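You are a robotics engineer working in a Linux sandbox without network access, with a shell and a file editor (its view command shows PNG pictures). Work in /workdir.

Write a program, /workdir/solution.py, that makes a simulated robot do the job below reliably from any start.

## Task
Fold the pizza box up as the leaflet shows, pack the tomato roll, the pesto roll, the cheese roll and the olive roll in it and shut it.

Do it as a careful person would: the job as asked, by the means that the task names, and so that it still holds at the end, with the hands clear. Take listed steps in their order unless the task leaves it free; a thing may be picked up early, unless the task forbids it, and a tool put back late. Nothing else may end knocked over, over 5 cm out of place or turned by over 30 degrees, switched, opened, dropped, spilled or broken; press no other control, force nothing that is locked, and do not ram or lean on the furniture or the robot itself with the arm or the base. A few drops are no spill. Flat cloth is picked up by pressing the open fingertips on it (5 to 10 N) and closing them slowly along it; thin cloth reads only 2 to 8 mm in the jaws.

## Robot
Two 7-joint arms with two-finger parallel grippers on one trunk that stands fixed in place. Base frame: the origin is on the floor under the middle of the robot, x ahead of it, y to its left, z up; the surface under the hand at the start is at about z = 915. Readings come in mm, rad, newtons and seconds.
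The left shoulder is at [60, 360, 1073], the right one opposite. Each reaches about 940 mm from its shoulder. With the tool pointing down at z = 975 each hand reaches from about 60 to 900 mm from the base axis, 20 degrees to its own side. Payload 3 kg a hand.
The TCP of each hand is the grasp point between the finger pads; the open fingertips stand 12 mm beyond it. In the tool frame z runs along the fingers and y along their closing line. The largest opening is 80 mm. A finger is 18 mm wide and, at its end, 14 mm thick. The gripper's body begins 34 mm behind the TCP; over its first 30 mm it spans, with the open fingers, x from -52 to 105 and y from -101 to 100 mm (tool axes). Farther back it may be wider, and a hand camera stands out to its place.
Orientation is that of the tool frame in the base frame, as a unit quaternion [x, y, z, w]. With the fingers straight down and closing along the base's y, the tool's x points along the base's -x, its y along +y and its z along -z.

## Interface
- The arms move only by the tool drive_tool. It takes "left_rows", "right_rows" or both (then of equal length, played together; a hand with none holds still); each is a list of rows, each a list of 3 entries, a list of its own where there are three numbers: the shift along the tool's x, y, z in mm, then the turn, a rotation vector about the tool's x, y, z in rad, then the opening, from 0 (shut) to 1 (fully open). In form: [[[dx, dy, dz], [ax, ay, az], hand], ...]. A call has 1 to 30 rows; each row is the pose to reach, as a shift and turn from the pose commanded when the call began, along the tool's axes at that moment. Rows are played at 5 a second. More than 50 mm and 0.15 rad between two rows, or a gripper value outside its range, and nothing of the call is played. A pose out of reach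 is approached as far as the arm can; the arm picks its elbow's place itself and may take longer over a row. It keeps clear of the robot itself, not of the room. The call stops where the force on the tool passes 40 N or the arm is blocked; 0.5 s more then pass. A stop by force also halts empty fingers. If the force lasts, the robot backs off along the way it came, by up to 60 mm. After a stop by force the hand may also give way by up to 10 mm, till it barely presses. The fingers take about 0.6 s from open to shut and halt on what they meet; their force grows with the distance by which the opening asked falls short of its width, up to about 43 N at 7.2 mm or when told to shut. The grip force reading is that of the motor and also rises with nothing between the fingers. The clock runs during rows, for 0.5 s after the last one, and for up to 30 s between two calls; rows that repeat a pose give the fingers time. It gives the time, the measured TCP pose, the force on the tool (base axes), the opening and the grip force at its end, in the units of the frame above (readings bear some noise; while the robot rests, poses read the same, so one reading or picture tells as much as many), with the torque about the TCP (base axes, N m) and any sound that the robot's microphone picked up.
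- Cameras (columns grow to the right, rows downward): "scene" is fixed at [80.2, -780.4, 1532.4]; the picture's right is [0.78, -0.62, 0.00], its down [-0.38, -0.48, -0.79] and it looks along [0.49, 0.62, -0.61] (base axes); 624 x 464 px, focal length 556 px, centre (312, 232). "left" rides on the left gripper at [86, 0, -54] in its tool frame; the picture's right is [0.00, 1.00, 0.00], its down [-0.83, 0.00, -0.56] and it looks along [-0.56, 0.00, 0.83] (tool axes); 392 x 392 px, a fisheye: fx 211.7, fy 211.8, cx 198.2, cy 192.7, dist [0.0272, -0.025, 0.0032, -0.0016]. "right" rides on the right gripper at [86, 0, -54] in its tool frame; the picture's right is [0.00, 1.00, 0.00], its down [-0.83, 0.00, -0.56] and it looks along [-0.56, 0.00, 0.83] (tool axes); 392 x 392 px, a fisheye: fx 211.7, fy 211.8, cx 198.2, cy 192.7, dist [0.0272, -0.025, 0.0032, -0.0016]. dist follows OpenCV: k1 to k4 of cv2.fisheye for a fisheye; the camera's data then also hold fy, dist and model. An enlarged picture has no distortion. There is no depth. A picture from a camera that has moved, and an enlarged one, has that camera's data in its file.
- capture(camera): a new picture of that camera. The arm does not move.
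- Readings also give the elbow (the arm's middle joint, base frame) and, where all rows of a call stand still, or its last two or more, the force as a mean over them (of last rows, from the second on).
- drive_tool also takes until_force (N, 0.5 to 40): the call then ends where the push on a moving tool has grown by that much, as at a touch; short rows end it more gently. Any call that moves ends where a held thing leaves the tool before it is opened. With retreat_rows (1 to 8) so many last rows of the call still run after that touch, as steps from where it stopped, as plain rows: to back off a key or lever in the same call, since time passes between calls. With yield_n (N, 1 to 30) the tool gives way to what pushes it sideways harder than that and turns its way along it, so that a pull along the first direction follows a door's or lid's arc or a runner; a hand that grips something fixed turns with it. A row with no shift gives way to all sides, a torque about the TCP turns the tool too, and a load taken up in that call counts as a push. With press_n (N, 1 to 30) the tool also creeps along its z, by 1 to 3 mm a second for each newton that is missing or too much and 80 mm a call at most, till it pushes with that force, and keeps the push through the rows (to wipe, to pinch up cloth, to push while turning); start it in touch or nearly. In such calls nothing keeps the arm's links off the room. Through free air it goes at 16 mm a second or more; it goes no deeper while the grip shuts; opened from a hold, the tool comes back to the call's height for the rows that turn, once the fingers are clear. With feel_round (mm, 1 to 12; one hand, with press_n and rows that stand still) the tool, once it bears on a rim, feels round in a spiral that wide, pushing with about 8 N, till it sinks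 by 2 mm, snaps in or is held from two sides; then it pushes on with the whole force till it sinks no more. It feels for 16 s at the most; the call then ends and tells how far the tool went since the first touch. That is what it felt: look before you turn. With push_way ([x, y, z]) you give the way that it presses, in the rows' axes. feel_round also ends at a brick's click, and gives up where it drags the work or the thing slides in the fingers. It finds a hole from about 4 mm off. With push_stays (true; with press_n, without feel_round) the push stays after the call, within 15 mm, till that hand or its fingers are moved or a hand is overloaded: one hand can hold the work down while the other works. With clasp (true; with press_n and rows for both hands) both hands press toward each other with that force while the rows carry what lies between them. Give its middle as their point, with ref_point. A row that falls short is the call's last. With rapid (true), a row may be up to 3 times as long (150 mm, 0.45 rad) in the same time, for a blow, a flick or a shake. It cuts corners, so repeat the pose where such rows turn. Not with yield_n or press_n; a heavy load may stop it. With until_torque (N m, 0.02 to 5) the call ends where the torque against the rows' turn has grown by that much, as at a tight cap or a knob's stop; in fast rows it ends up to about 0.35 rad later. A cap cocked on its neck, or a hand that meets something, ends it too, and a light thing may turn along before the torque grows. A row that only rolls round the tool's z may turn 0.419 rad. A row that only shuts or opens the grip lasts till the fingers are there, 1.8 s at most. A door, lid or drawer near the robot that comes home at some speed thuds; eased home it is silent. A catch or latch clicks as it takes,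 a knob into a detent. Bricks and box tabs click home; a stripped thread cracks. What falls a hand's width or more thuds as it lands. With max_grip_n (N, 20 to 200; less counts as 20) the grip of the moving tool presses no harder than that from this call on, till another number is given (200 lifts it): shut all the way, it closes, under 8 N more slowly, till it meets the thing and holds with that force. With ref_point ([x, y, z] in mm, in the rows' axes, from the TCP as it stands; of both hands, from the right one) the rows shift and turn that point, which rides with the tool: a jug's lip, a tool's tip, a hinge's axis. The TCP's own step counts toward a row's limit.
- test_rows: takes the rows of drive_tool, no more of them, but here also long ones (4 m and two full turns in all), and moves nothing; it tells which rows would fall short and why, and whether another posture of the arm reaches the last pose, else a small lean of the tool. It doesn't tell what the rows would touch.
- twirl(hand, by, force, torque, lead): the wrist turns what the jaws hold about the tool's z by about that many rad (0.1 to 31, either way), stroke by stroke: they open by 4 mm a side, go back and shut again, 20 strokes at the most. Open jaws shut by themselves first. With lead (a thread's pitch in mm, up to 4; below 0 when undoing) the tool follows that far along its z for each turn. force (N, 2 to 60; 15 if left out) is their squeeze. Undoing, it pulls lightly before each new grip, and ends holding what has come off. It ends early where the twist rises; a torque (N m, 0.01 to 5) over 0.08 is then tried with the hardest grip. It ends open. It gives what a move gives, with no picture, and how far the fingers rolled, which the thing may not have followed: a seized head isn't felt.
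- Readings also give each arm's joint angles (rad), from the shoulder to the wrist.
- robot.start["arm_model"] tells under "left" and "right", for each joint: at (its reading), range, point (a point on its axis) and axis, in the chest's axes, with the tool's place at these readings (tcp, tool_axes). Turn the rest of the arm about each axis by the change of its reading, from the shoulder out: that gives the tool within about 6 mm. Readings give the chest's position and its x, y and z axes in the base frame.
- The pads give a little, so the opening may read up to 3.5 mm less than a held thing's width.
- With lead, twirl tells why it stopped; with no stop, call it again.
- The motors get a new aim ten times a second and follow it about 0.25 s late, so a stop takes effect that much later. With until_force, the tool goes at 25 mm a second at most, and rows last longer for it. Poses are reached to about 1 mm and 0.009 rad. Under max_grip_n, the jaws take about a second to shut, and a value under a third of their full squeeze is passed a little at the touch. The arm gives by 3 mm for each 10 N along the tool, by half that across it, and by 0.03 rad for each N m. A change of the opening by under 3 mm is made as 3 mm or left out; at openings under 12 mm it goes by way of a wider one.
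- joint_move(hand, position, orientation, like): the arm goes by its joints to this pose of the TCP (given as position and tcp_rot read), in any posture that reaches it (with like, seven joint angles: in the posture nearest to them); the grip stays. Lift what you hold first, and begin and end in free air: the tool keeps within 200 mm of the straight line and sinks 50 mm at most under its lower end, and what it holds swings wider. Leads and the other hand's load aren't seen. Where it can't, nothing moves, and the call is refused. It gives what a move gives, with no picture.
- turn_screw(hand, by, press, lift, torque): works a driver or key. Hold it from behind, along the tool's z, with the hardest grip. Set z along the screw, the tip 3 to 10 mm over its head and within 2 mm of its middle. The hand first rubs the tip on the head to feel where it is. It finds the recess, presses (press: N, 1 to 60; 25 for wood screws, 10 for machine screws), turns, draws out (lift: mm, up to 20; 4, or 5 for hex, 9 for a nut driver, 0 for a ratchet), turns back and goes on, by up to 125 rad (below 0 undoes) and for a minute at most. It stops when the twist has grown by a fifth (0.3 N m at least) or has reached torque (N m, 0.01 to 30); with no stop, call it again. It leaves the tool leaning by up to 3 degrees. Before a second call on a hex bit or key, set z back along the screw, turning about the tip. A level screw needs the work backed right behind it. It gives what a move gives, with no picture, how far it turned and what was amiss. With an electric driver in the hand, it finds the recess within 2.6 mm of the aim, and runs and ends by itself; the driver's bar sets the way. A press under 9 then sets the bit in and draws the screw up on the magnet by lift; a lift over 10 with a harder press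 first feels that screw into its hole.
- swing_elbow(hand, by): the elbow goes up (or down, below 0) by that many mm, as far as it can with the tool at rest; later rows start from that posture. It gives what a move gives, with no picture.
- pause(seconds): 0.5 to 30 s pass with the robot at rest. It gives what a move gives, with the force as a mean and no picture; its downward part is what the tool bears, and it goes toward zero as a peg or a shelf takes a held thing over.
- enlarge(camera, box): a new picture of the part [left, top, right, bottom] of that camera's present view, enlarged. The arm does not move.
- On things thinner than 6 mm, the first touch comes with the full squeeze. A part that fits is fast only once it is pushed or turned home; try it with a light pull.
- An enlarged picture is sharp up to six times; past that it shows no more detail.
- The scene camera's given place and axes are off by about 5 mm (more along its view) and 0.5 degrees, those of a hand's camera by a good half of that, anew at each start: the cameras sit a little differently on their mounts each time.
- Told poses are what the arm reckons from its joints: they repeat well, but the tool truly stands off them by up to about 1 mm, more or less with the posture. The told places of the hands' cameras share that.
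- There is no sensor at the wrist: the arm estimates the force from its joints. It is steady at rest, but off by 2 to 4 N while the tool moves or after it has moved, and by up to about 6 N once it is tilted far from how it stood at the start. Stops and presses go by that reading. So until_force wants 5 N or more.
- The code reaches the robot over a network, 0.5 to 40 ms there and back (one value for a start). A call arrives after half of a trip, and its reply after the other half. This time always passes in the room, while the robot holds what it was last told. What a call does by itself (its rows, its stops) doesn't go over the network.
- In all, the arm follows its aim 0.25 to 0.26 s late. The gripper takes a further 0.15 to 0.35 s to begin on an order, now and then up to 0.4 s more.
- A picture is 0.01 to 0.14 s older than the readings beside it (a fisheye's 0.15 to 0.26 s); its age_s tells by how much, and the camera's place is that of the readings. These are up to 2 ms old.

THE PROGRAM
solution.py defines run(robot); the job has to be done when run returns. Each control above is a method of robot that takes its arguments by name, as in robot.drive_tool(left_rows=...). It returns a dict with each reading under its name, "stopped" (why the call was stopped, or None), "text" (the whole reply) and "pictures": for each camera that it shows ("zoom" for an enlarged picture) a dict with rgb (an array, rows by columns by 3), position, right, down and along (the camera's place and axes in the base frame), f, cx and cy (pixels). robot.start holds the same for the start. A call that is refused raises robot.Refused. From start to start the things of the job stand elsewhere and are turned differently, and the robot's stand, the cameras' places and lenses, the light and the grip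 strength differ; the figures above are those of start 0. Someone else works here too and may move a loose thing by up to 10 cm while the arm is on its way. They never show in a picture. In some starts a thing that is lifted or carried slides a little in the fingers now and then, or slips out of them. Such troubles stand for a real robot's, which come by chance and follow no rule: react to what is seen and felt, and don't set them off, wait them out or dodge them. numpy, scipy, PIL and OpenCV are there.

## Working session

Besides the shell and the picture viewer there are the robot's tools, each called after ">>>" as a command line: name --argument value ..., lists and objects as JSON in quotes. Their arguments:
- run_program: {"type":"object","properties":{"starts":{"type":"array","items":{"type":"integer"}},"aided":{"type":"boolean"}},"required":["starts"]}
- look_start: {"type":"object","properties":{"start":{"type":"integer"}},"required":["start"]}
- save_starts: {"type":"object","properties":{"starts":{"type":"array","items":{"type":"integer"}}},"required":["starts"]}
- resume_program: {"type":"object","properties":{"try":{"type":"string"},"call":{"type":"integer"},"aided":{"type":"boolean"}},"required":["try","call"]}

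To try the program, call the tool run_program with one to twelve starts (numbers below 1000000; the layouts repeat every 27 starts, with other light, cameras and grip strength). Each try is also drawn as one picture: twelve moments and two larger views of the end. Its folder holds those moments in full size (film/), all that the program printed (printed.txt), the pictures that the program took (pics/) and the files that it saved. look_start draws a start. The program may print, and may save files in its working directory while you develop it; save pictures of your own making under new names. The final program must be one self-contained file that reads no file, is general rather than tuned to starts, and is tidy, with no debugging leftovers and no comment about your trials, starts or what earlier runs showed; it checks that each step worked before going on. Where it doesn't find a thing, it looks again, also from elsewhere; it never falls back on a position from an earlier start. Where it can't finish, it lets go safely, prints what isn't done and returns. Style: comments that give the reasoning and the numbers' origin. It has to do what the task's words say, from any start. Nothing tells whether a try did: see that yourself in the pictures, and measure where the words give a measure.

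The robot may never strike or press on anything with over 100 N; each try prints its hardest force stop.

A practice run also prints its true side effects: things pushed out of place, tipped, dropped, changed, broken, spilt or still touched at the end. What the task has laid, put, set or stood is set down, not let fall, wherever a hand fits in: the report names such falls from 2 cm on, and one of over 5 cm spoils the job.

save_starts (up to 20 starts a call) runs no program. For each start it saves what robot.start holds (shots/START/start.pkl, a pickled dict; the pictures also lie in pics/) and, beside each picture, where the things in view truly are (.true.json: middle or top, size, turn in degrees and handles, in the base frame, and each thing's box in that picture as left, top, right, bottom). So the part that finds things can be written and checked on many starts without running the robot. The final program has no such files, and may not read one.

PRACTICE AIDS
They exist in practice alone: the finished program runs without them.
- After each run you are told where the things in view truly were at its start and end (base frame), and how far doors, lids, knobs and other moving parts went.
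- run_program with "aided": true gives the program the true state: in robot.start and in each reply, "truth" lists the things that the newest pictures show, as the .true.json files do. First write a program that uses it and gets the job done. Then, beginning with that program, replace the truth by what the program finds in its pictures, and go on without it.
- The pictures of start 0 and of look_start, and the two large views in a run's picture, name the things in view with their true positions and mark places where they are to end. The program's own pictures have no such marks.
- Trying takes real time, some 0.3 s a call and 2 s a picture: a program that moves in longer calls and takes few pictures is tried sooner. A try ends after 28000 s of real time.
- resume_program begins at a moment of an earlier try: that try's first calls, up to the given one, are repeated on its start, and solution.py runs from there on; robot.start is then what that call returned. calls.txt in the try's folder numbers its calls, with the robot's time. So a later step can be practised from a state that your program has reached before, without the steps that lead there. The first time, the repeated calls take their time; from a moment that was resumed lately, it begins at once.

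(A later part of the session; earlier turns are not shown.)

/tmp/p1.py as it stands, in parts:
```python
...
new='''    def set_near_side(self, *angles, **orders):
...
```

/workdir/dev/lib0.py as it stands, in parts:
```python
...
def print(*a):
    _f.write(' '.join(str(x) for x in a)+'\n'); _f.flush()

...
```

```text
truly, parts that move: pizza box right front ear turns from 90 (shut) to 0 (open) degrees: -0 at the start, -0 to 121.9 on the way, 89.6 at the end; kitchen scale tare button slides from 0 (shut) to 2 (open) mm: -0 at the start, -0 to -0 on the way, -0 at the end; pizza box right side turns from 90 (shut) to 0 (open) degrees: 0 at the start, -0.2 to 100.7 on the way, 89.3 at the end; pizza box front wall turns from 90 (shut) to 0 (open) degrees: -0 at the start, -0 to 90.6 on the way, 89.4 at the end; pizza box wall top turns from 90 (shut) to 0 (open) degrees: -0 at the start, -0.1 to 98 on the way, 86.4 at the end; pizza box inner wall turns from 90 (shut) to 0 (open) degrees: 0 at the start, -0.1 to 108.2 on the way, 92.8 at the end; toaster browning dial turns from 0 (shut) to 250 (open) degrees: 100 at the start, 100 to 100 on the way, 100 at the end; toaster lever slides from 0 (shut) to 76 (open) mm: -0 at the start, -0 to -0 on the way, -0 at the end
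The box is folded, packed and shut.

start 512711: the program ran to its end; ended at 737 s after 394 calls; force stops 0; side effects: none; picture: runs/100_start512711/film.png
truly, at the start (base frame, mm): pizza box middle [728.0, -338.0, 916.0], turned -165.0 degrees; tomato roll middle [745.0, -30.0, 929.0], turned -95.0 degrees; pizza box inside top [729.0, -340.0, 918.0], turned -165.0 degrees; pesto roll middle [752.0, 54.0, 929.0], turned -25.0 degrees; cheese roll middle [661.0, -23.0, 929.0], turned 45.0 degrees; olive roll middle [668.0, 61.0, 929.0], turned 115.0 degrees; pizza box right side middle [621.0, -367.0, 916.0], turned to 0.0 degrees (shut 90.0, open 0.0); pizza box right front ear middle [591.0, -253.0, 916.0], turned to -0.0 degrees (shut 90.0, open 0.0); pizza box right back ear middle [652.0, -478.0, 916.0], turned to 0.0 degrees (shut 90.0, open 0.0); pizza box front wall middle [698.0, -226.0, 916.0], turned to -0.0 degrees (shut 90.0, open 0.0); pizza box wall top middle [691.0, -200.0, 916.0], turned to -0.0 degrees (shut 90.0, open 0.0); pizza box inner wall middle [684.0, -174.0, 916.0], turned to 0.0 degrees (shut 90.0, open 0.0); pizza box back wall middle [758.0, -450.0, 916.0], turned to -0.0 degrees (shut 90.0, open 0.0); small baking tin middle [706.0, 15.0, 920.0], turned -95.0 degrees; pizza box left side middle [835.0, -309.0, 916.0], turned to 0.0 degrees (shut 90.0, open 0.0); pizza box right lid wing middle [691.0, -586.0, 916.0], turned to 0.0 degrees (shut 90.0, open 0.0)
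truly, at the end (base frame, mm): pizza box middle [691.0, -222.0, 916.0], turned 179.0 degrees; tomato roll middle [725.0, -260.0, 928.0], turned -50.0 degrees; pizza box inside top [691.0, -224.0, 918.0], turned 179.0 degrees; pesto roll middle [660.0, -190.0, 928.0], turned 20.0 degrees; cheese roll middle [659.0, -256.0, 928.0], turned -1.0 degrees; olive roll middle [727.0, -190.0, 928.0], turned 70.0 degrees; pizza box wall top middle [692.0, -134.0, 965.0], turned to 87.6 degrees (shut 90.0, open 0.0); pizza box front wall middle [692.0, -130.0, 941.0], turned to 89.4 degrees (shut 90.0, open 0.0); pizza box inner wall middle [692.0, -137.0, 941.0], turned to 91.5 degrees (shut 90.0, open 0.0); small baking tin middle [706.0, 15.0, 920.0], turned -95.0 degrees; pizza box lid middle [690.0, -229.0, 963.0], turned to 93.5 degrees (shut 90.0, open 0.0); pizza box right lid wing middle [608.0, -225.0, 944.0], turned to 89.6 degrees (shut 90.0, open 0.0); pizza box right side middle [604.0, -220.0, 941.0], turned to 89.3 degrees (shut 90.0, open 0.0); pizza box right back ear middle [629.0, -309.0, 941.0], turned to 89.5 degrees (shut 90.0, open 0.0); pizza box back wall middle [689.0, -315.0, 941.0], turned to 87.4 degrees (shut 90.0, open 0.0); pizza box left back ear middle [749.0, -312.0, 941.0], turned to 89.5 degrees (shut 90.0, open 0.0)
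truly, parts that move: pizza box right side turns from 90 (shut) to 0 (open) degrees: 0 at the start, -0.2 to 100 on the way, 89.3 at the end; pizza box right front ear turns from 90 (shut) to 0 (open) degrees: -0 at the start, -0 to 127.7 on the way, 89.6 at the end; pizza box right back ear turns from 90 (shut) to 0 (open) degrees: 0 at the start, 0 to 150 on the way, 89.5 at the end; pizza box front wall turns from 90 (shut) to 0 (open) degrees: -0 at the start, -0 to 90.6 on the way, 89.4 at the end; pizza box wall top turns from 90 (shut) to 0 (open) degrees: -0 at the start, -0.1 to 97.7 on the way, 87.6 at the end; pizza box inner wall turns from 90 (shut) to 0 (open) degrees: 0 at the start, -0.2 to 106.9 on the way, 91.5 at the end; pizza box back wall turns from 90 (shut) to 0 (open) degrees: -0 at the start, -2.7 to 90.5 on the way, 87.4 at the end; pizza box left side turns from 90 (shut) to 0 (open) degrees: 0 at the start, 0 to 134.5 on the way, 89.1 at the end
The box is folded, packed and shut.

start 741926: the program ran to its end; ended at 722 s after 396 calls; force stops 0; side effects: none; picture: runs/100_start741926/film.png
truly, at the start (base frame, mm): pizza box middle [752.0, -278.0, 916.0], turned 180.0 degrees; tomato roll middle [758.0, 86.0, 929.0], turned -89.0 degrees; pizza box inside top [752.0, -280.0, 918.0], turned 180.0 degrees; pesto roll middle [756.0, 170.0, 929.0], turned -19.0 degrees; cheese roll middle [674.0, 84.0, 929.0], turned 51.0 degrees; olive roll middle [672.0, 168.0, 929.0], turned 121.0 degrees; pizza box right side middle [641.0, -278.0, 916.0], turned to 0.0 degrees (shut 90.0, open 0.0); pizza box right front ear middle [642.0, -160.0, 916.0], turned to -0.0 degrees (shut 90.0, open 0.0); pizza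 box right back ear middle [641.0, -393.0, 916.0], turned to 0.0 degrees (shut 90.0, open 0.0); small baking tin middle [715.0, 127.0, 920.0], turned -89.0 degrees; pizza box front wall middle [752.0, -162.0, 916.0], turned to -0.0 degrees (shut 90.0, open 0.0); pizza box wall top middle [752.0, -135.0, 916.0], turned to -0.0 degrees (shut 90.0, open 0.0); pizza box inner wall middle [752.0, -108.0, 916.0], turned to 0.0 degrees (shut 90.0, open 0.0); pizza box back wall middle [751.0, -394.0, 916.0], turned to -0.0 degrees (shut 90.0, open 0.0); pizza box right lid wing middle [650.0, -507.0, 916.0], turned to 0.0 degrees (shut 90.0, open 0.0); pizza box left side middle [862.0, -279.0, 916.0], turned to 0.0 degrees (shut 90.0, open 0.0)
truly, at the end (base frame, mm): pizza box middle [691.0, -107.0, 916.0], turned 178.0 degrees; pizza box inside top [691.0, -109.0, 918.0], turned 178.0 degrees; cheese roll middle [724.0, -145.0, 928.0], turned 95.0 degrees; olive roll middle [662.0, -74.0, 928.0], turned 165.0 degrees; pizza box wall top middle [694.0, -19.0, 965.0], turned to 88.0 degrees (shut 90.0, open 0.0); pizza box front wall middle [694.0, -16.0, 941.0], turned to 89.4 degrees (shut 90.0, open 0.0); pizza box inner wall middle [694.0, -23.0, 941.0], turned to 91.2 degrees (shut 90.0, open 0.0); small baking tin middle [715.0, 127.0, 920.0], turned -89.0 degrees; pizza box lid middle [691.0, -115.0, 963.0], turned to 93.4 degrees (shut 90.0, open 0.0); pizza box right lid wing middle [609.0, -109.0, 944.0], turned to 88.9 degrees (shut 90.0, open 0.0); pizza box right side middle [605.0, -105.0, 941.0], turned to 89.3 degrees (shut 90.0, open 0.0); pizza box back wall middle [689.0, -200.0, 941.0], turned to 87.4 degrees (shut 90.0, open 0.0); pizza box left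 side middle [778.0, -110.0, 941.0], turned to 89.3 degrees (shut 90.0, open 0.0); toaster browning dial middle [877.0, 60.0, 953.0], turned to 100.0 degrees (shut 0.0, open 250.0); kitchen scale tare button middle [876.0, 227.0, 934.0], slid to -0.0 (shut 0.0, open 2.0); toaster lever middle [986.0, 90.0, 1041.0], slid to -0.0 (shut 0.0, open 76.0)
truly, parts that move: pizza box right side turns from 90 (shut) to 0 (open) degrees: 0 at the start, 0 to 100.6 on the way, 89.3 at the end; pizza box right front ear turns from 90 (shut) to 0 (open) degrees: -0 at the start, -0 to 123.2 on the way, 89.6 at the end; pizza box right back ear turns from 90 (shut) to 0 (open) degrees: 0 at the start, 0 to 153.3 on the way, 89.5 at the end; pizza box front wall turns from 90 (shut) to 0 (open) degrees: -0 at the start, -0 to 90.7 on the way, 89.4 at the end; pizza box wall top turns from 90 (shut) to 0 (open) degrees: -0 at the start, -0 to 97.8 on the way, 88 at the end; pizza box inner wall turns from 90 (shut) to 0 (open) degrees: 0 at the start, -0.1 to 108.3 on the way, 91.2 at the end; pizza box back wall turns from 90 (shut) to 0 (open) degrees: -0 at the start, -2.7 to 90.5 on the way, 87.4 at the end; pizza box right lid wing turns from 90 (shut) to 0 (open) degrees: 0 at the start, 0 to 155.7 on the way, 88.9 at the end
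The box is folded, packed and shut.

start 255516: the program ran to its end; ended at 716 s after 382 calls; force stops 0; side effects: none; picture: runs/100_start255516/film.png
truly, at the start (base frame, mm): pizza box middle [666.0, -5.0, 916.0], turned -174.0 degrees; tomato roll middle [723.0, 376.0, 929.0], turned -2.0 degrees; pizza box inside top [666.0, -7.0, 918.0], turned -174.0 degrees; pesto roll middle [639.0, 380.0, 929.0], turned 68.0 degrees; cheese roll middle [719.0, 292.0, 929.0], turned 138.0 degrees; olive roll middle [635.0, 296.0, 929.0], turned -152.0 degrees; pizza box right back ear middle [567.0, -131.0, 916.0], turned to 0.0 degrees (shut 90.0, open 0.0); pizza box right side middle [556.0, -16.0, 916.0], turned to 0.0 degrees (shut 90.0, open 0.0); pizza box back wall middle [677.0, -121.0, 916.0], turned to -0.0 degrees (shut 90.0, open 0.0); pizza box right lid wing middle [588.0, -244.0, 916.0], turned to 0.0 degrees (shut 90.0, open 0.0); pizza box right front ear middle [544.0, 101.0, 916.0], turned to -0.0 degrees (shut 90.0, open 0.0); pizza box lid middle [688.0, -231.0, 916.0], turned to 0.0 degrees (shut 90.0, open 0.0); pizza box front wall middle [654.0, 110.0, 916.0], turned to -0.0 degrees (shut 90.0, open 0.0); pizza box left back ear middle [787.0, -109.0, 916.0], turned to 0.0 degrees (shut 90.0, open 0.0); pizza box left side middle [776.0, 6.0, 916.0], turned to 0.0 degrees (shut 90.0, open 0.0); pizza box wall top middle [652.0, 137.0, 916.0], turned to -0.0 degrees (shut 90.0, open 0.0)
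truly, at the end (base frame, mm): pizza box middle [626.0, -40.0, 916.0], turned -179.0 degrees; pizza box inside top [627.0, -42.0, 918.0], turned -179.0 degrees; olive roll middle [594.0, -7.0, 928.0], turned -107.0 degrees; pizza box wall top middle [624.0, 48.0, 965.0], turned to 89.0 degrees (shut 90.0, open 0.0); pizza box front wall middle [624.0, 52.0, 941.0], turned to 89.4 degrees (shut 90.0, open 0.0); pizza box inner wall middle [625.0, 44.0, 941.0], turned to 90.1 degrees (shut 90.0, open 0.0); pizza box lid middle [627.0, -47.0, 963.0], turned to 93.4 degrees (shut 90.0, open 0.0); pizza box right lid wing middle [545.0, -46.0, 944.0], turned to 90.3 degrees (shut 90.0, open 0.0); pizza box right side middle [540.0, -42.0, 941.0], turned to 89.3 degrees (shut 90.0, open 0.0); pizza box back wall middle [629.0, -133.0, 941.0], turned to 87.4 degrees (shut 90.0, open 0.0); pizza box left side middle [713.0, -38.0, 941.0], turned to 89.4 degrees (shut 90.0, open 0.0); toaster browning dial middle [827.0, 210.0, 953.0], turned to 100.0 degrees (shut 0.0, open 250.0); small baking tin middle [679.0, 336.0, 920.0], turned -2.0 degrees; toaster cancel button middle [830.0, 270.0, 953.0], slid to -0.0 (shut 0.0, open 2.0); toaster lever middle [936.0, 240.0, 1041.0], slid to -0.0 (shut 0.0, open 76.0); kitchen scale tare button middle [826.0, 377.0, 934.0], slid to -0.0 (shut 0.0, open 2.0)
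truly, parts that move: pizza box right back ear turns from 90 (shut) to 0 (open) degrees: 0 at the start, 0 to 150.5 on the way, 89.5 at the end; pizza box right side turns from 90 (shut) to 0 (open) degrees: 0 at the start, -0.6 to 100.8 on the way, 89.3 at the end; pizza box back wall turns from 90 (shut) to 0 (open) degrees: -0 at the start, -5.6 to 90.5 on the way, 87.4 at the end; pizza box right lid wing turns from 90 (shut) to 0 (open) degrees: 0 at the start, 0 to 159.1 on the way, 90.3 at the end; pizza box right front ear turns from 90 (shut) to 0 (open) degrees: -0 at the start, -0 to 126.5 on the way, 89.6 at the end; pizza box lid turns from 90 (shut) to 0 (open) degrees: 0 at the start, -3.4 to 93.4 on the way, 93.4 at the end; pizza box front wall turns from 90 (shut) to 0 (open) degrees: -0 at the start, -0 to 90.7 on the way, 89.4 at the end; pizza box left back ear turns from 90 (shut) to 0 (open) degrees: 0 at the start, -2.1 to 151.6 on the way, 89.5 at the end
The box is folded, packed and shut.

start 956989: the program ran to its end; ended at 735 s after 399 calls; force stops 0; side effects: none; picture: runs/100_start956989/film.png
truly, at the start (base frame, mm): pizza box middle [725.0, -241.0, 916.0], turned -167.0 degrees; tomato roll middle [766.0, 122.0, 929.0], turned -95.0 degrees; pizza box inside top [725.0, -242.0, 918.0], turned -167.0 degrees; pesto roll middle [774.0, 206.0, 929.0], turned -25.0 degrees; cheese roll middle [682.0, 130.0, 929.0], turned 45.0 degrees; olive roll middle [690.0, 213.0, 929.0], turned 115.0 degrees; pizza box right front ear middle [591.0, -152.0, 916.0], turned to -0.0 degrees (shut 90.0, open 0.0); pizza box front wall middle [699.0, -128.0, 916.0], turned to -0.0 degrees (shut 90.0, open 0.0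); pizza box right side middle [617.0, -266.0, 916.0], turned to 0.0 degrees (shut 90.0, open 0.0); pizza box wall top middle [692.0, -101.0, 916.0], turned to -0.0 degrees (shut 90.0, open 0.0); pizza box inner wall middle [686.0, -75.0, 916.0], turned to 0.0 degrees (shut 90.0, open 0.0); small baking tin middle [728.0, 168.0, 920.0], turned -95.0 degrees; pizza box left front ear middle [806.0, -101.0, 916.0], turned to -0.0 degrees (shut 90.0, open 0.0); pizza box right back ear middle [644.0, -378.0, 916.0], turned to 0.0 degrees (shut 90.0, open 0.0); pizza box left side middle [833.0, -216.0, 916.0], turned to 0.0 degrees (shut 90.0, open 0.0); pizza box back wall middle [751.0, -353.0, 916.0], turned to -0.0 degrees (shut 90.0, open 0.0)
truly, at the end (base frame, mm): pizza box middle [691.0, -85.0, 916.0], turned 179.0 degrees; olive roll middle [729.0, -122.0, 928.0], turned 160.0 degrees; pizza box wall top middle [692.0, 4.0, 965.0], turned to 88.2 degrees (shut 90.0, open 0.0); pizza box front wall middle [692.0, 7.0, 941.0], turned to 89.4 degrees (shut 90.0, open 0.0); pizza box inner wall middle [692.0, 0.0, 941.0], turned to 90.9 degrees (shut 90.0, open 0.0); pizza box lid middle [691.0, -92.0, 963.0], turned to 93.3 degrees (shut 90.0, open 0.0); small baking tin middle [728.0, 168.0, 920.0], turned -95.0 degrees; pizza box right lid wing middle [609.0, -88.0, 945.0], turned to 91.1 degrees (shut 90.0, open 0.0); pizza box right side middle [604.0, -83.0, 941.0], turned to 89.3 degrees (shut 90.0, open 0.0); pizza box back wall middle [690.0, -177.0, 941.0], turned to 87.4 degrees (shut 90.0, open 0.0); pizza box left side middle [778.0, -86.0, 941.0], turned to 89.3 degrees (shut 90.0, open 0.0); toaster browning dial middle [877.0, 110.0, 953.0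], turned to 100.0 degrees (shut 0.0, open 250.0); toaster cancel button middle [880.0, 170.0, 953.0], slid to -0.0 (shut 0.0, open 2.0); toaster lever middle [986.0, 140.0, 1041.0], slid to -0.0 (shut 0.0, open 76.0); kitchen scale tare button middle [876.0, 277.0, 934.0], slid to -0.0 (shut 0.0, open 2.0); toaster middle [1017.0, 140.0, 1010.0], turned -90.0 degrees
truly, parts that move: pizza box right front ear turns from 90 (shut) to 0 (open) degrees: -0 at the start, -0 to 126.5 on the way, 89.6 at the end; pizza box front wall turns from 90 (shut) to 0 (open) degrees: -0 at the start, -0 to 90.6 on the way, 89.4 at the end; pizza box right side turns from 90 (shut) to 0 (open) degrees: 0 at the start, -0.2 to 100.1 on the way, 89.3 at the end; pizza box wall top turns from 90 (shut) to 0 (open) degrees: -0 at the start, -0.2 to 97.5 on the way, 88.2 at the end; pizza box inner wall turns from 90 (shut) to 0 (open) degrees: 0 at the start, -0.3 to 101.3 on the way, 90.9 at the end; pizza box left front ear turns from 90 (shut) to 0 (open) degrees: -0 at the start, -1.1 to 135.7 on the way, 89.6 at the end; pizza box right back ear turns from 90 (shut) to 0 (open) degrees: 0 at the start, 0 to 149.8 on the way, 89.4 at the end; pizza box left side turns from 90 (shut) to 0 (open) degrees: 0 at the start, 0 to 135.2 on the way, 89.3 at the end
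The box is folded, packed and shut.

start 208687: the program ran to its end; ended at 791 s after 435 calls; force stops 0; side effects: none; picture: runs/100_start208687/film.png
truly, at the start (base frame, mm): pizza box middle [625.0, -111.0, 916.0], turned -178.0 degrees; tomato roll middle [627.0, 179.0, 929.0], turned -91.0 degrees; pizza box inside top [625.0, -113.0, 918.0], turned -178.0 degrees; pesto roll middle [628.0, 263.0, 929.0], turned -21.0 degrees; cheese roll middle [543.0, 180.0, 929.0], turned 49.0 degrees; olive roll middle [544.0, 264.0, 929.0], turned 119.0 degrees; small baking tin middle [585.0, 222.0, 920.0], turned -91.0 degrees; pizza box right side middle [514.0, -115.0, 916.0], turned to 0.0 degrees (shut 90.0, open 0.0); pizza box right back ear middle [518.0, -230.0, 916.0], turned to 0.0 degrees (shut 90.0, open 0.0); kitchen scale tare button middle [726.0, 327.0, 934.0], slid to -0.0 (shut 0.0, open 2.0); pizza box right front ear middle [510.0, 3.0, 916.0], turned to -0.0 degrees (shut 90.0, open 0.0); pizza box back wall middle [628.0, -227.0, 916.0], turned to -0.0 degrees (shut 90.0, open 0.0); toaster browning dial middle [727.0, 160.0, 953.0], turned to 100.0 degrees (shut 0.0, open 250.0); pizza box front wall middle [621.0, 5.0, 916.0], turned to -0.0 degrees (shut 90.0, open 0.0); pizza box wall top middle [620.0, 32.0, 916.0], turned to -0.0 degrees (shut 90.0, open 0.0); toaster lever middle [836.0, 190.0, 1041.0], slid to -0.0 (shut 0.0, open 76.0)
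truly, at the end (base frame, mm): pizza box middle [529.0, -111.0, 916.0], turned -180.0 degrees; pizza box inside top [529.0, -113.0, 918.0], turned -180.0 degrees; olive roll middle [497.0, -77.0, 928.0], turned 162.0 degrees; pizza box lid middle [529.0, -118.0, 963.0], turned to 93.4 degrees (shut 90.0, open 0.0); pizza box right lid wing middle [446.0, -115.0, 945.0], turned to 88.9 degrees (shut 90.0, open 0.0); pizza box right side middle [442.0, -111.0, 941.0], turned to 89.3 degrees (shut 90.0, open 0.0); pizza box back wall middle [529.0, -204.0, 941.0], turned to 87.4 degrees (shut 90.0, open 0.0); pizza box wall top middle [529.0, -22.0, 965.0], turned to 88.0 degrees (shut 90.0, open 0.0); pizza box inner wall middle [529.0, -26.0, 941.0], turned to 91.2 degrees (shut 90.0, open 0.0); pizza box left side middle [616.0, -111.0, 941.0], turned to 89.3 degrees (shut 90.0, open 0.0); pizza box front wall middle [529.0, -19.0, 941.0], turned to 89.4 degrees (shut 90.0, open 0.0); small baking tin middle [585.0, 222.0, 920.0], turned -91.0 degrees; kitchen scale tare button middle [726.0, 327.0, 934.0], slid to -0.0 (shut 0.0, open 2.0); dishwasher normal button middle [448.0, -331.0, 803.0], slid to -0.0 (shut 0.0, open 2.0); toaster browning dial middle [727.0, 160.0, 953.0], turned to 100.0 degrees (shut 0.0, open 250.0); dishwasher quick button middle [448.0, -353.0, 803.0], slid to -0.0 (shut 0.0, open 2.0)
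truly, parts that move: pizza box right side turns from 90 (shut) to 0 (open) degrees: 0 at the start, -0.5 to 100.6 on the way, 89.3 at the end; pizza box right back ear turns from 90 (shut) to 0 (open) degrees: 0 at the start, 0 to 151.7 on the way, 89.5 at the end; kitchen scale tare button slides from 0 (shut) to 2 (open) mm: -0 at the start, -0 to -0 on the way, -0 at the end; pizza box right front ear turns from 90 (shut) to 0 (open) degrees: -0 at the start, -0 to 125.4 on the way, 89.6 at the end; pizza box back wall turns from 90 (shut) to 0 (open) degrees: -0 at the start, -2.7 to 90.5 on the way, 87.4 at the end; toaster browning dial turns from 0 (shut) to 250 (open) degrees: 100 at the start, 100 to 100 on the way, 100 at the end; pizza box front wall turns from 90 (shut) to 0 (open) degrees: -0 at the start, -0 to 90.6 on the way, 89.4 at the end; pizza box wall top turns from 90 (shut) to 0 (open) degrees: -0 at the start, -0 to 98 on the way, 88 at the end
pack the tomato roll: the roll is no longer where it was
The box is folded, packed and shut.

start 546102: the program ran to its end; ended at 718 s after 383 calls; force stops 0; side effects: none; picture: runs/100_start546102/film.png
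truly, at the start (base frame, mm): pizza box middle [628.0, -220.0, 916.0], turned 174.0 degrees; tomato roll middle [637.0, 67.0, 929.0], turned -88.0 degrees; pizza box inside top [627.0, -221.0, 918.0], turned 174.0 degrees; pesto roll middle [634.0, 151.0, 929.0], turned -18.0 degrees; cheese roll middle [553.0, 64.0, 929.0], turned 52.0 degrees; olive roll middle [550.0, 147.0, 929.0], turned 122.0 degrees; toaster lever middle [836.0, 140.0, 1041.0], slid to -0.0 (shut 0.0, open 76.0); toaster browning dial middle [727.0, 110.0, 953.0], turned to 100.0 degrees (shut 0.0, open 250.0); small baking tin middle [593.0, 107.0, 920.0], turned -88.0 degrees; kitchen scale tare button middle [726.0, 277.0, 934.0], slid to -0.0 (shut 0.0, open 2.0); pizza box right side middle [518.0, -207.0, 916.0], turned to 0.0 degrees (shut 90.0, open 0.0); pizza box right back ear middle [505.0, -322.0, 916.0], turned to 0.0 degrees (shut 90.0, open 0.0); toaster middle [867.0, 140.0, 1010.0], turned -90.0 degrees; pizza box back wall middle [615.0, -335.0, 916.0], turned to -0.0 degrees (shut 90.0, open 0.0); pizza box right front ear middle [531.0, -91.0, 916.0], turned to -0.0 degrees (shut 90.0, open 0.0); pizza box front wall middle [640.0, -104.0, 916.0], turned to -0.0 degrees (shut 90.0, open 0.0)
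truly, at the end (base frame, mm): pizza box middle [527.0, -163.0, 916.0], turned -180.0 degrees; pizza box inside top [527.0, -165.0, 918.0], turned -180.0 degrees; olive roll middle [494.0, -130.0, 928.0], turned 167.0 degrees; pizza box wall top middle [527.0, -74.0, 965.0], turned to 86.3 degrees (shut 90.0, open 0.0); pizza box front wall middle [527.0, -71.0, 941.0], turned to 89.4 degrees (shut 90.0, open 0.0); pizza box inner wall middle [527.0, -78.0, 941.0], turned to 92.8 degrees (shut 90.0, open 0.0); pizza box lid middle [527.0, -170.0, 963.0], turned to 93.3 degrees (shut 90.0, open 0.0); small baking tin middle [593.0, 107.0, 920.0], turned -88.0 degrees; pizza box right lid wing middle [446.0, -167.0, 945.0], turned to 91.5 degrees (shut 90.0, open 0.0); pizza box right side middle [440.0, -163.0, 941.0], turned to 89.3 degrees (shut 90.0, open 0.0); pizza box back wall middle [527.0, -256.0, 941.0], turned to 87.4 degrees (shut 90.0, open 0.0); pizza box left side middle [614.0, -163.0, 941.0], turned to 89.3 degrees (shut 90.0, open 0.0); toaster browning dial middle [727.0, 110.0, 953.0], turned to 100.0 degrees (shut 0.0, open 250.0); toaster lever middle [836.0, 140.0, 1041.0], slid to -0.0 (shut 0.0, open 76.0); toaster middle [867.0, 140.0, 1010.0], turned -90.0 degrees; kitchen scale tare button middle [726.0, 277.0, 934.0], slid to -0.0 (shut 0.0, open 2.0)
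truly, parts that move: toaster lever slides from 0 (shut) to 76 (open) mm: -0 at the start, -0 to -0 on the way, -0 at the end; toaster browning dial turns from 0 (shut) to 250 (open) degrees: 100 at the start, 100 to 100 on the way, 100 at the end; kitchen scale tare button slides from 0 (shut) to 2 (open) mm: -0 at the start, -0 to -0 on the way, -0 at the end; pizza box right side turns from 90 (shut) to 0 (open) degrees: 0 at the start, -0.1 to 100.1 on the way, 89.3 at the end; pizza box right back ear turns from 90 (shut) to 0 (open) degrees: 0 at the start, 0 to 149.2 on the way, 89.6 at the end; pizza box back wall turns from 90 (shut) to 0 (open) degrees: -0 at the start, -2.6 to 90.5 on the way, 87.4 at the end; pizza box right front ear turns from 90 (shut) to 0 (open) degrees: -0 at the start, -0 to 125.6 on the way, 89.6 at the end; pizza box front wall turns from 90 (shut) to 0 (open) degrees: -0 at the start, -0.1 to 90.6 on the way, 89.4 at the end
The box is folded, packed and shut.
```

```bash
cd /workdir && python3 - <<'E'
import glob
from PIL import Image, ImageDraw
S=[702186, 88018, 391472, 82680, 985260, 235910, 512711, 741926, 255516, 956989, 208687, 546102]
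for name,k in (('packed',-4),('shut',-1)):
    sheet=Image.new('RGB',(392*4,300*3))
    for i,s in enumerate(S):
        f=sorted(glob.glob(f'runs/100_start{s}/pics/*_right.png'))
        im=Image.open(f[k]).convert('RGB').crop((0,0,392,300)); ImageDraw.Draw(im).text((4,4),f'{s} {f[k].split("/")[-1]}',fill=(255,0,0))
        sheet.paste(im,(392*(i%4),300*(i//4)))
    sheet.save(f'pics/final_{name}.png')
E
ls runs/100_start391472 runs/100_start391472/film
```

```text
runs/100_start391472:
calls.txt
film
film.png
pics
printed.txt
solution.py

runs/100_start391472/film:
00_0s.png
01_39s.png
02_61s.png
03_98s.png
04_126s.png
05_182s.png
06_232s.png
07_328s.png
08_410s.png
09_569s.png
10_669s.png
11_768s.png
```

View /workdir/pics/final_packed.png

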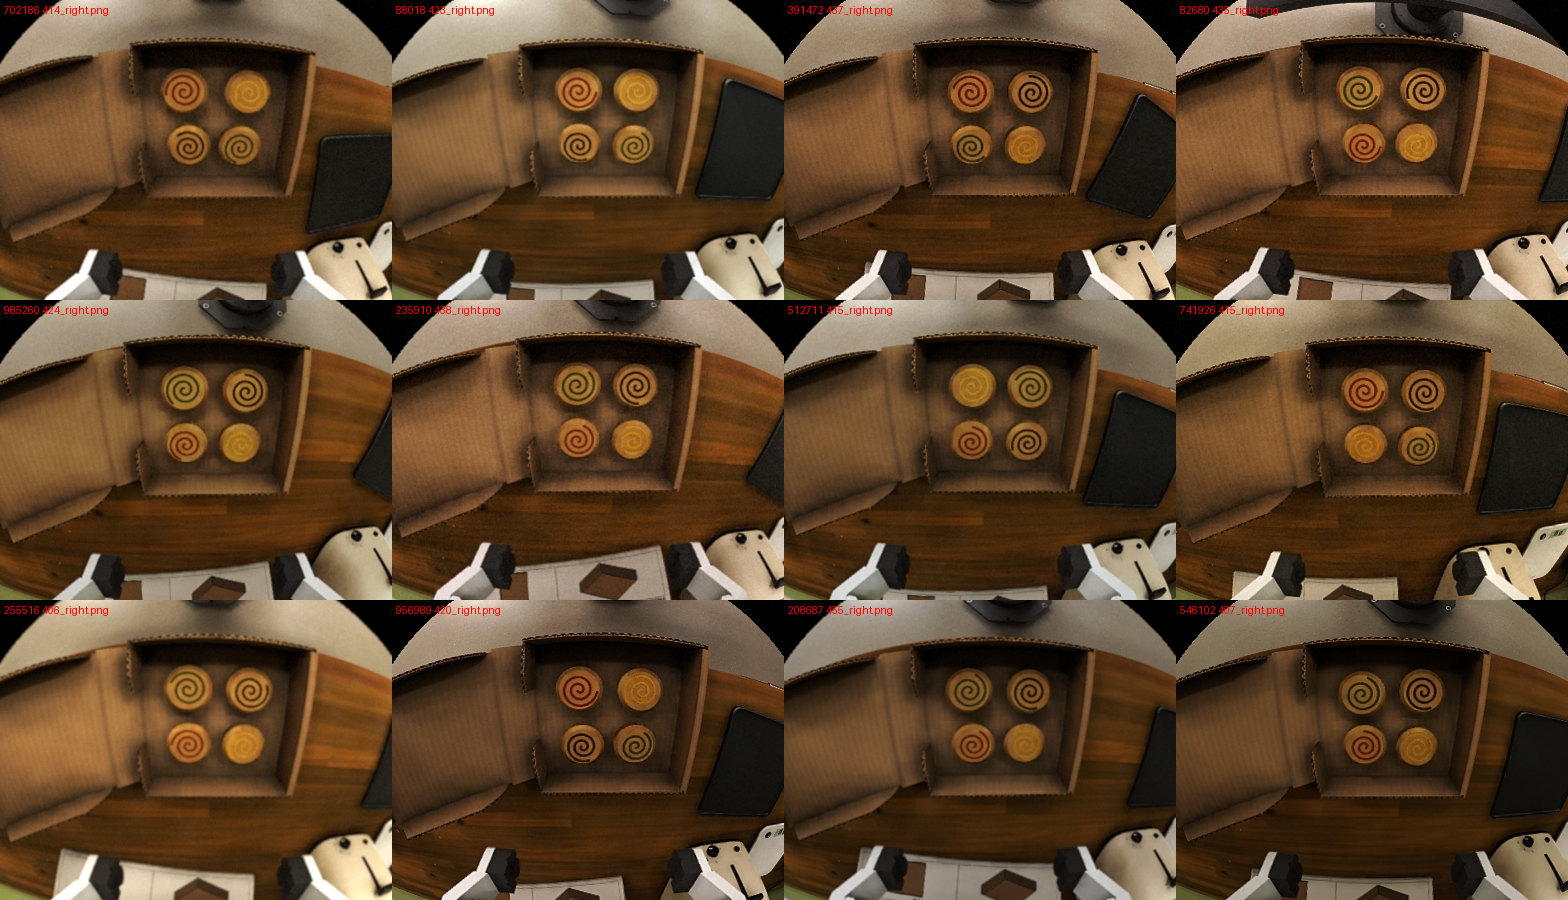

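View /workdir/pics/final_shut.png

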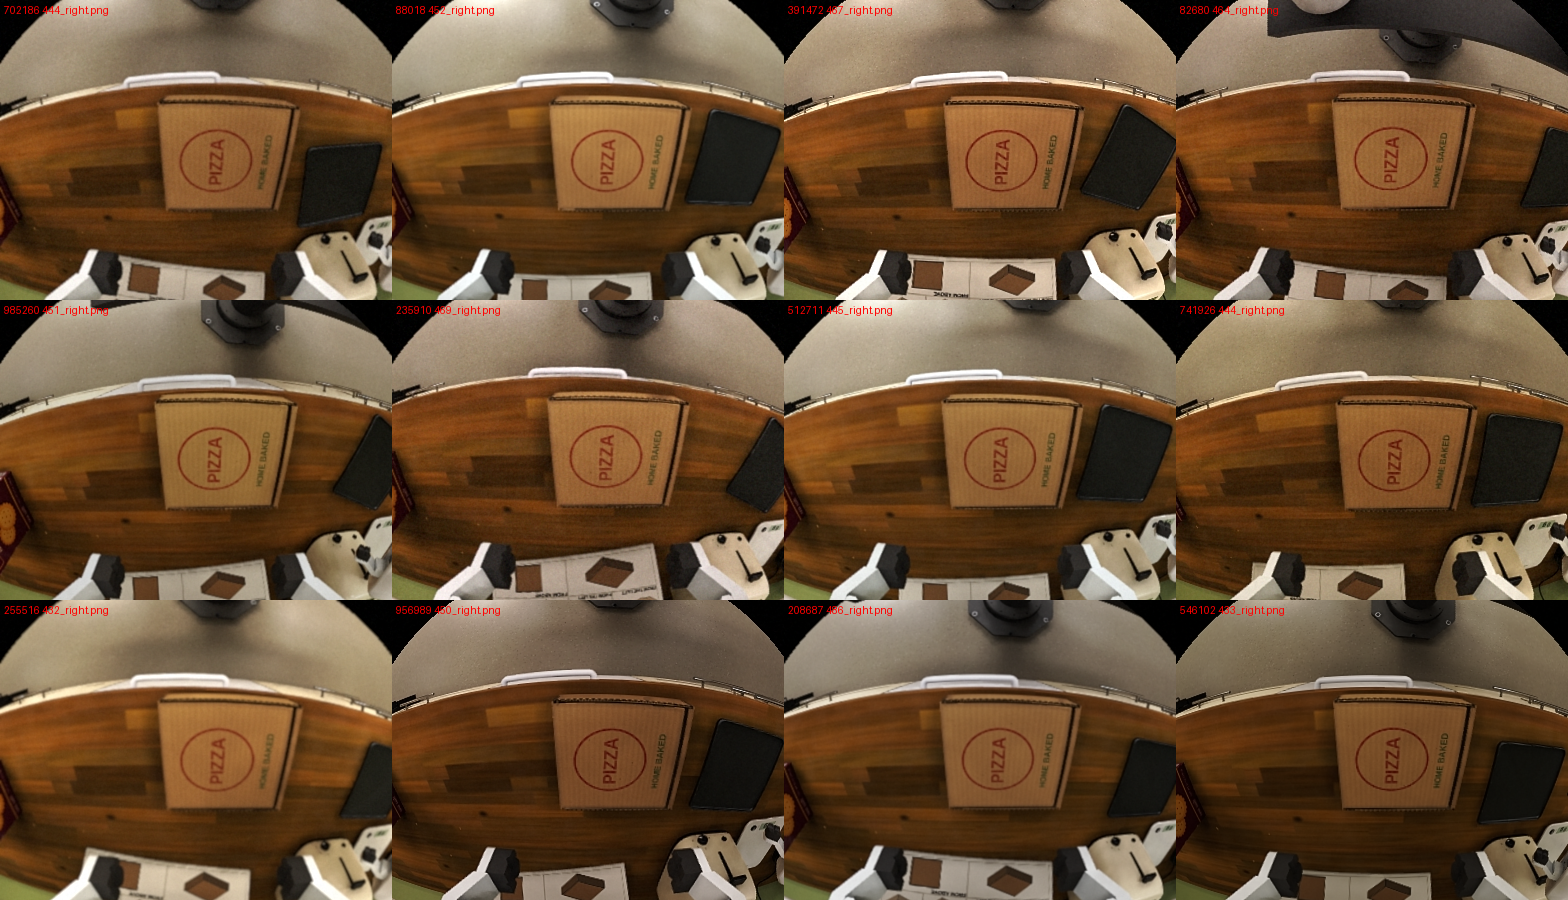

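```bash
cd /workdir && for s in 88018 82680 208687; do echo == $s; ls runs/100_start$s/pics | grep png | tail -42 | tr '\n' ' '; echo; done; cmp solution.py runs/100_start391472/solution.py && cmp solution.py bak/solution_100_clean.py && echo same
```

```text
== 88018
125_right.png 127_right.png 137_right.png 144_right.png 149_left.png 156_left.png 163_left.png 186_left.png 212_left.png 221_right.png 229_right.png 237_right.png 246_right.png 260_right.png 274_right.png 288_right.png 296_right.png 299_right.png 305_right.png 308_left.png 312_left.png 314_left.png 330_right.png 333_left.png 337_left.png 339_left.png 351_right.png 354_left.png 358_left.png 360_left.png 375_right.png 378_left.png 382_left.png 384_left.png 399_right.png 402_left.png 406_left.png 408_left.png 423_right.png 425_right.png 447_right.png 452_right.png 
== 82680
147_right.png 152_left.png 159_left.png 166_left.png 189_left.png 192_left.png 218_left.png 227_right.png 235_right.png 243_right.png 246_right.png 255_right.png 269_right.png 272_right.png 287_right.png 290_right.png 304_right.png 311_right.png 317_right.png 320_left.png 324_left.png 326_left.png 338_right.png 341_left.png 345_left.png 347_left.png 362_right.png 365_left.png 369_left.png 371_left.png 387_right.png 390_left.png 394_left.png 396_left.png 411_right.png 414_left.png 418_left.png 420_left.png 435_right.png 437_right.png 459_right.png 464_right.png 
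== 208687
118_right.png 127_right.png 140_right.png 145_right.png 155_right.png 162_right.png 166_left.png 174_left.png 181_left.png 205_left.png 234_left.png 249_right.png 257_right.png 266_right.png 280_right.png 294_right.png 308_right.png 316_right.png 322_right.png 327_left.png 331_left.png 333_left.png 347_right.png 352_left.png 356_left.png 358_left.png 374_right.png 379_left.png 383_left.png 385_left.png 401_right.png 406_left.png 411_left.png 413_left.png 428_right.png 433_left.png 438_left.png 440_left.png 455_right.png 459_right.png 482_right.png 486_right.png 
same
```

```bash
cd /workdir && python3 - <<'E'
from PIL import Image, ImageDraw
R={88018:['333_left','337_left','339_left','354_left'],82680:['320_left','324_left','326_left','341_left'],208687:['327_left','331_left','333_left','352_left']}
sheet=Image.new('RGB',(392*4,300*3))
for j,(s,fs) in enumerate(R.items()):
    for i,f in enumerate(fs):
        im=Image.open(f'runs/100_start{s}/pics/{f}.png').convert('RGB').crop((0,0,392,300)); ImageDraw.Draw(im).text((4,4),f'{s} {f}',fill=(255,0,0))
        sheet.paste(im,(392*i,300*j))
sheet.save('pics/final_retry.png')
E
head -c 600 runs/100_start88018/calls.txt; cat runs/100_start88018/printed.txt
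```

```text
1 1.2 s drive_tool
2 4.1 s drive_tool
3 4.1 s capture
4 8.0 s drive_tool
5 8.0 s capture
6 11.4 s drive_tool
7 11.4 s capture
8 13.6 s drive_tool
9 13.6 s capture
10 15.9 s drive_tool
11 15.9 s capture
12 19.6 s drive_tool
13 20.9 s drive_tool
14 24.8 s drive_tool
15 26.0 s drive_tool
16 28.5 s drive_tool
17 28.5 s capture
18 31.6 s drive_tool
19 32.7 s drive_tool
20 34.2 s drive_tool
21 37.2 s drive_tool
22 38.1 s drive_tool
23 40.0 s drive_tool
24 40.0 s capture
25 43.1 s drive_tool
26 44.2 s drive_tool
27 45.7 s drive_tool
28 46.6 s drive_tool
29 47.5 s drive_tool
30 49.5 s drive_tool
31 49pack the pesto roll: the roll is no longer where it was
The box is folded, packed and shut.
```

View /workdir/pics/final_retry.png

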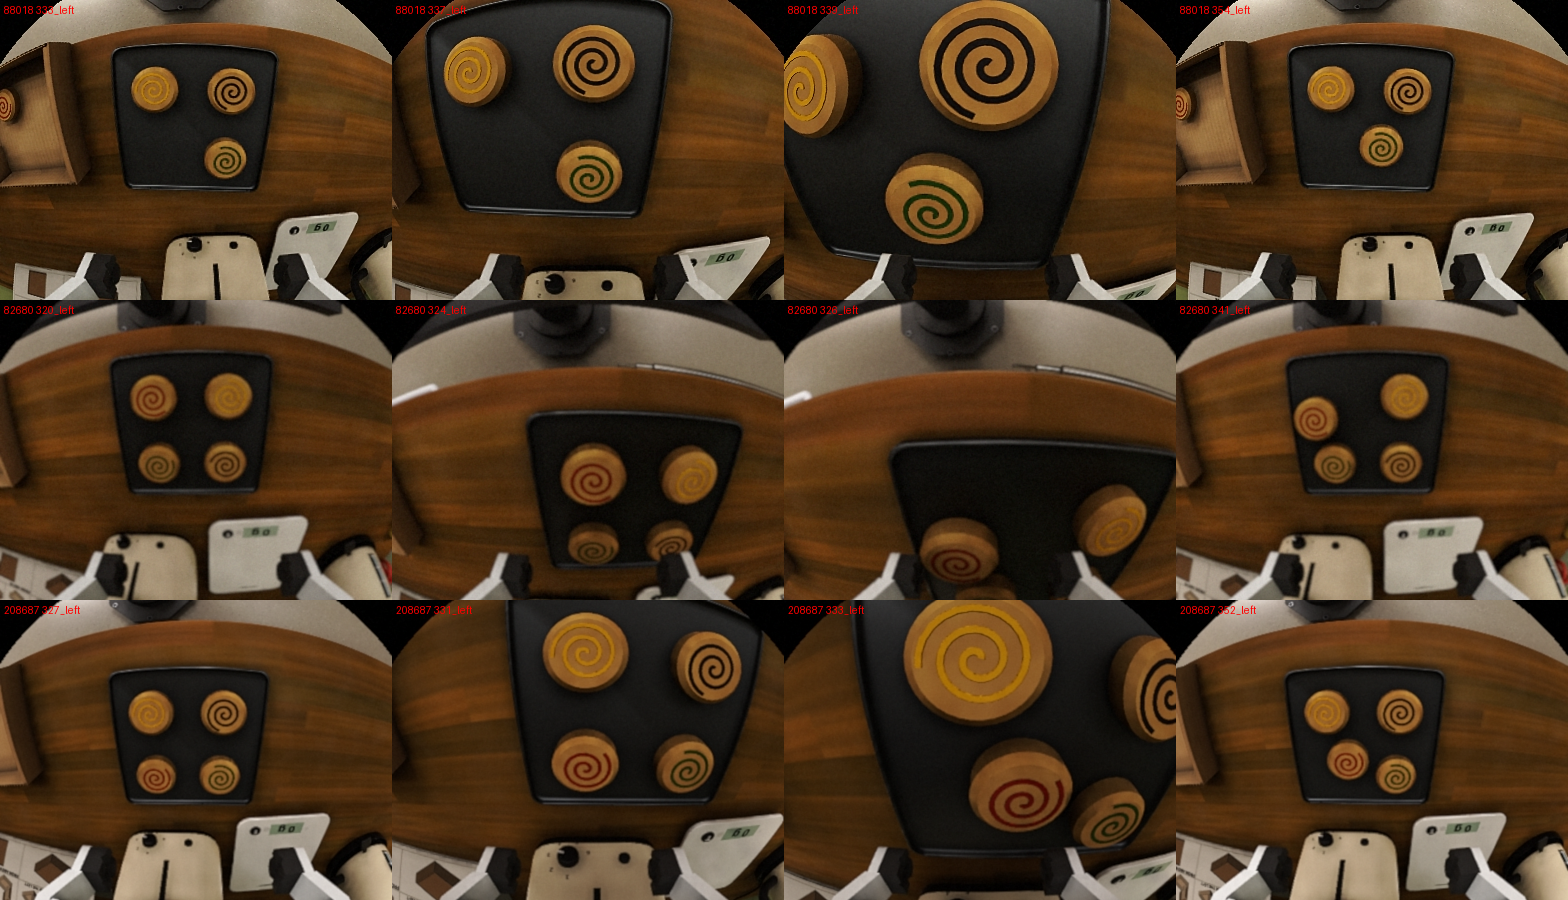

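```bash
cd /workdir && python3 - <<'E'
import random,os
random.seed(101)
done={int(d.split('start')[1]) for d in os.listdir('runs') if 'start' in d}
S=[27*random.randrange(1000,37000)+l for l in (7,19,18,2,5,9,10,14,16,17,21,23)]
print(S,[s for s in S if s in done])
E
```

```text
[371608, 981145, 661680, 853580, 112838, 917955, 406576, 419297, 537532, 886022, 402807, 609224] []
```

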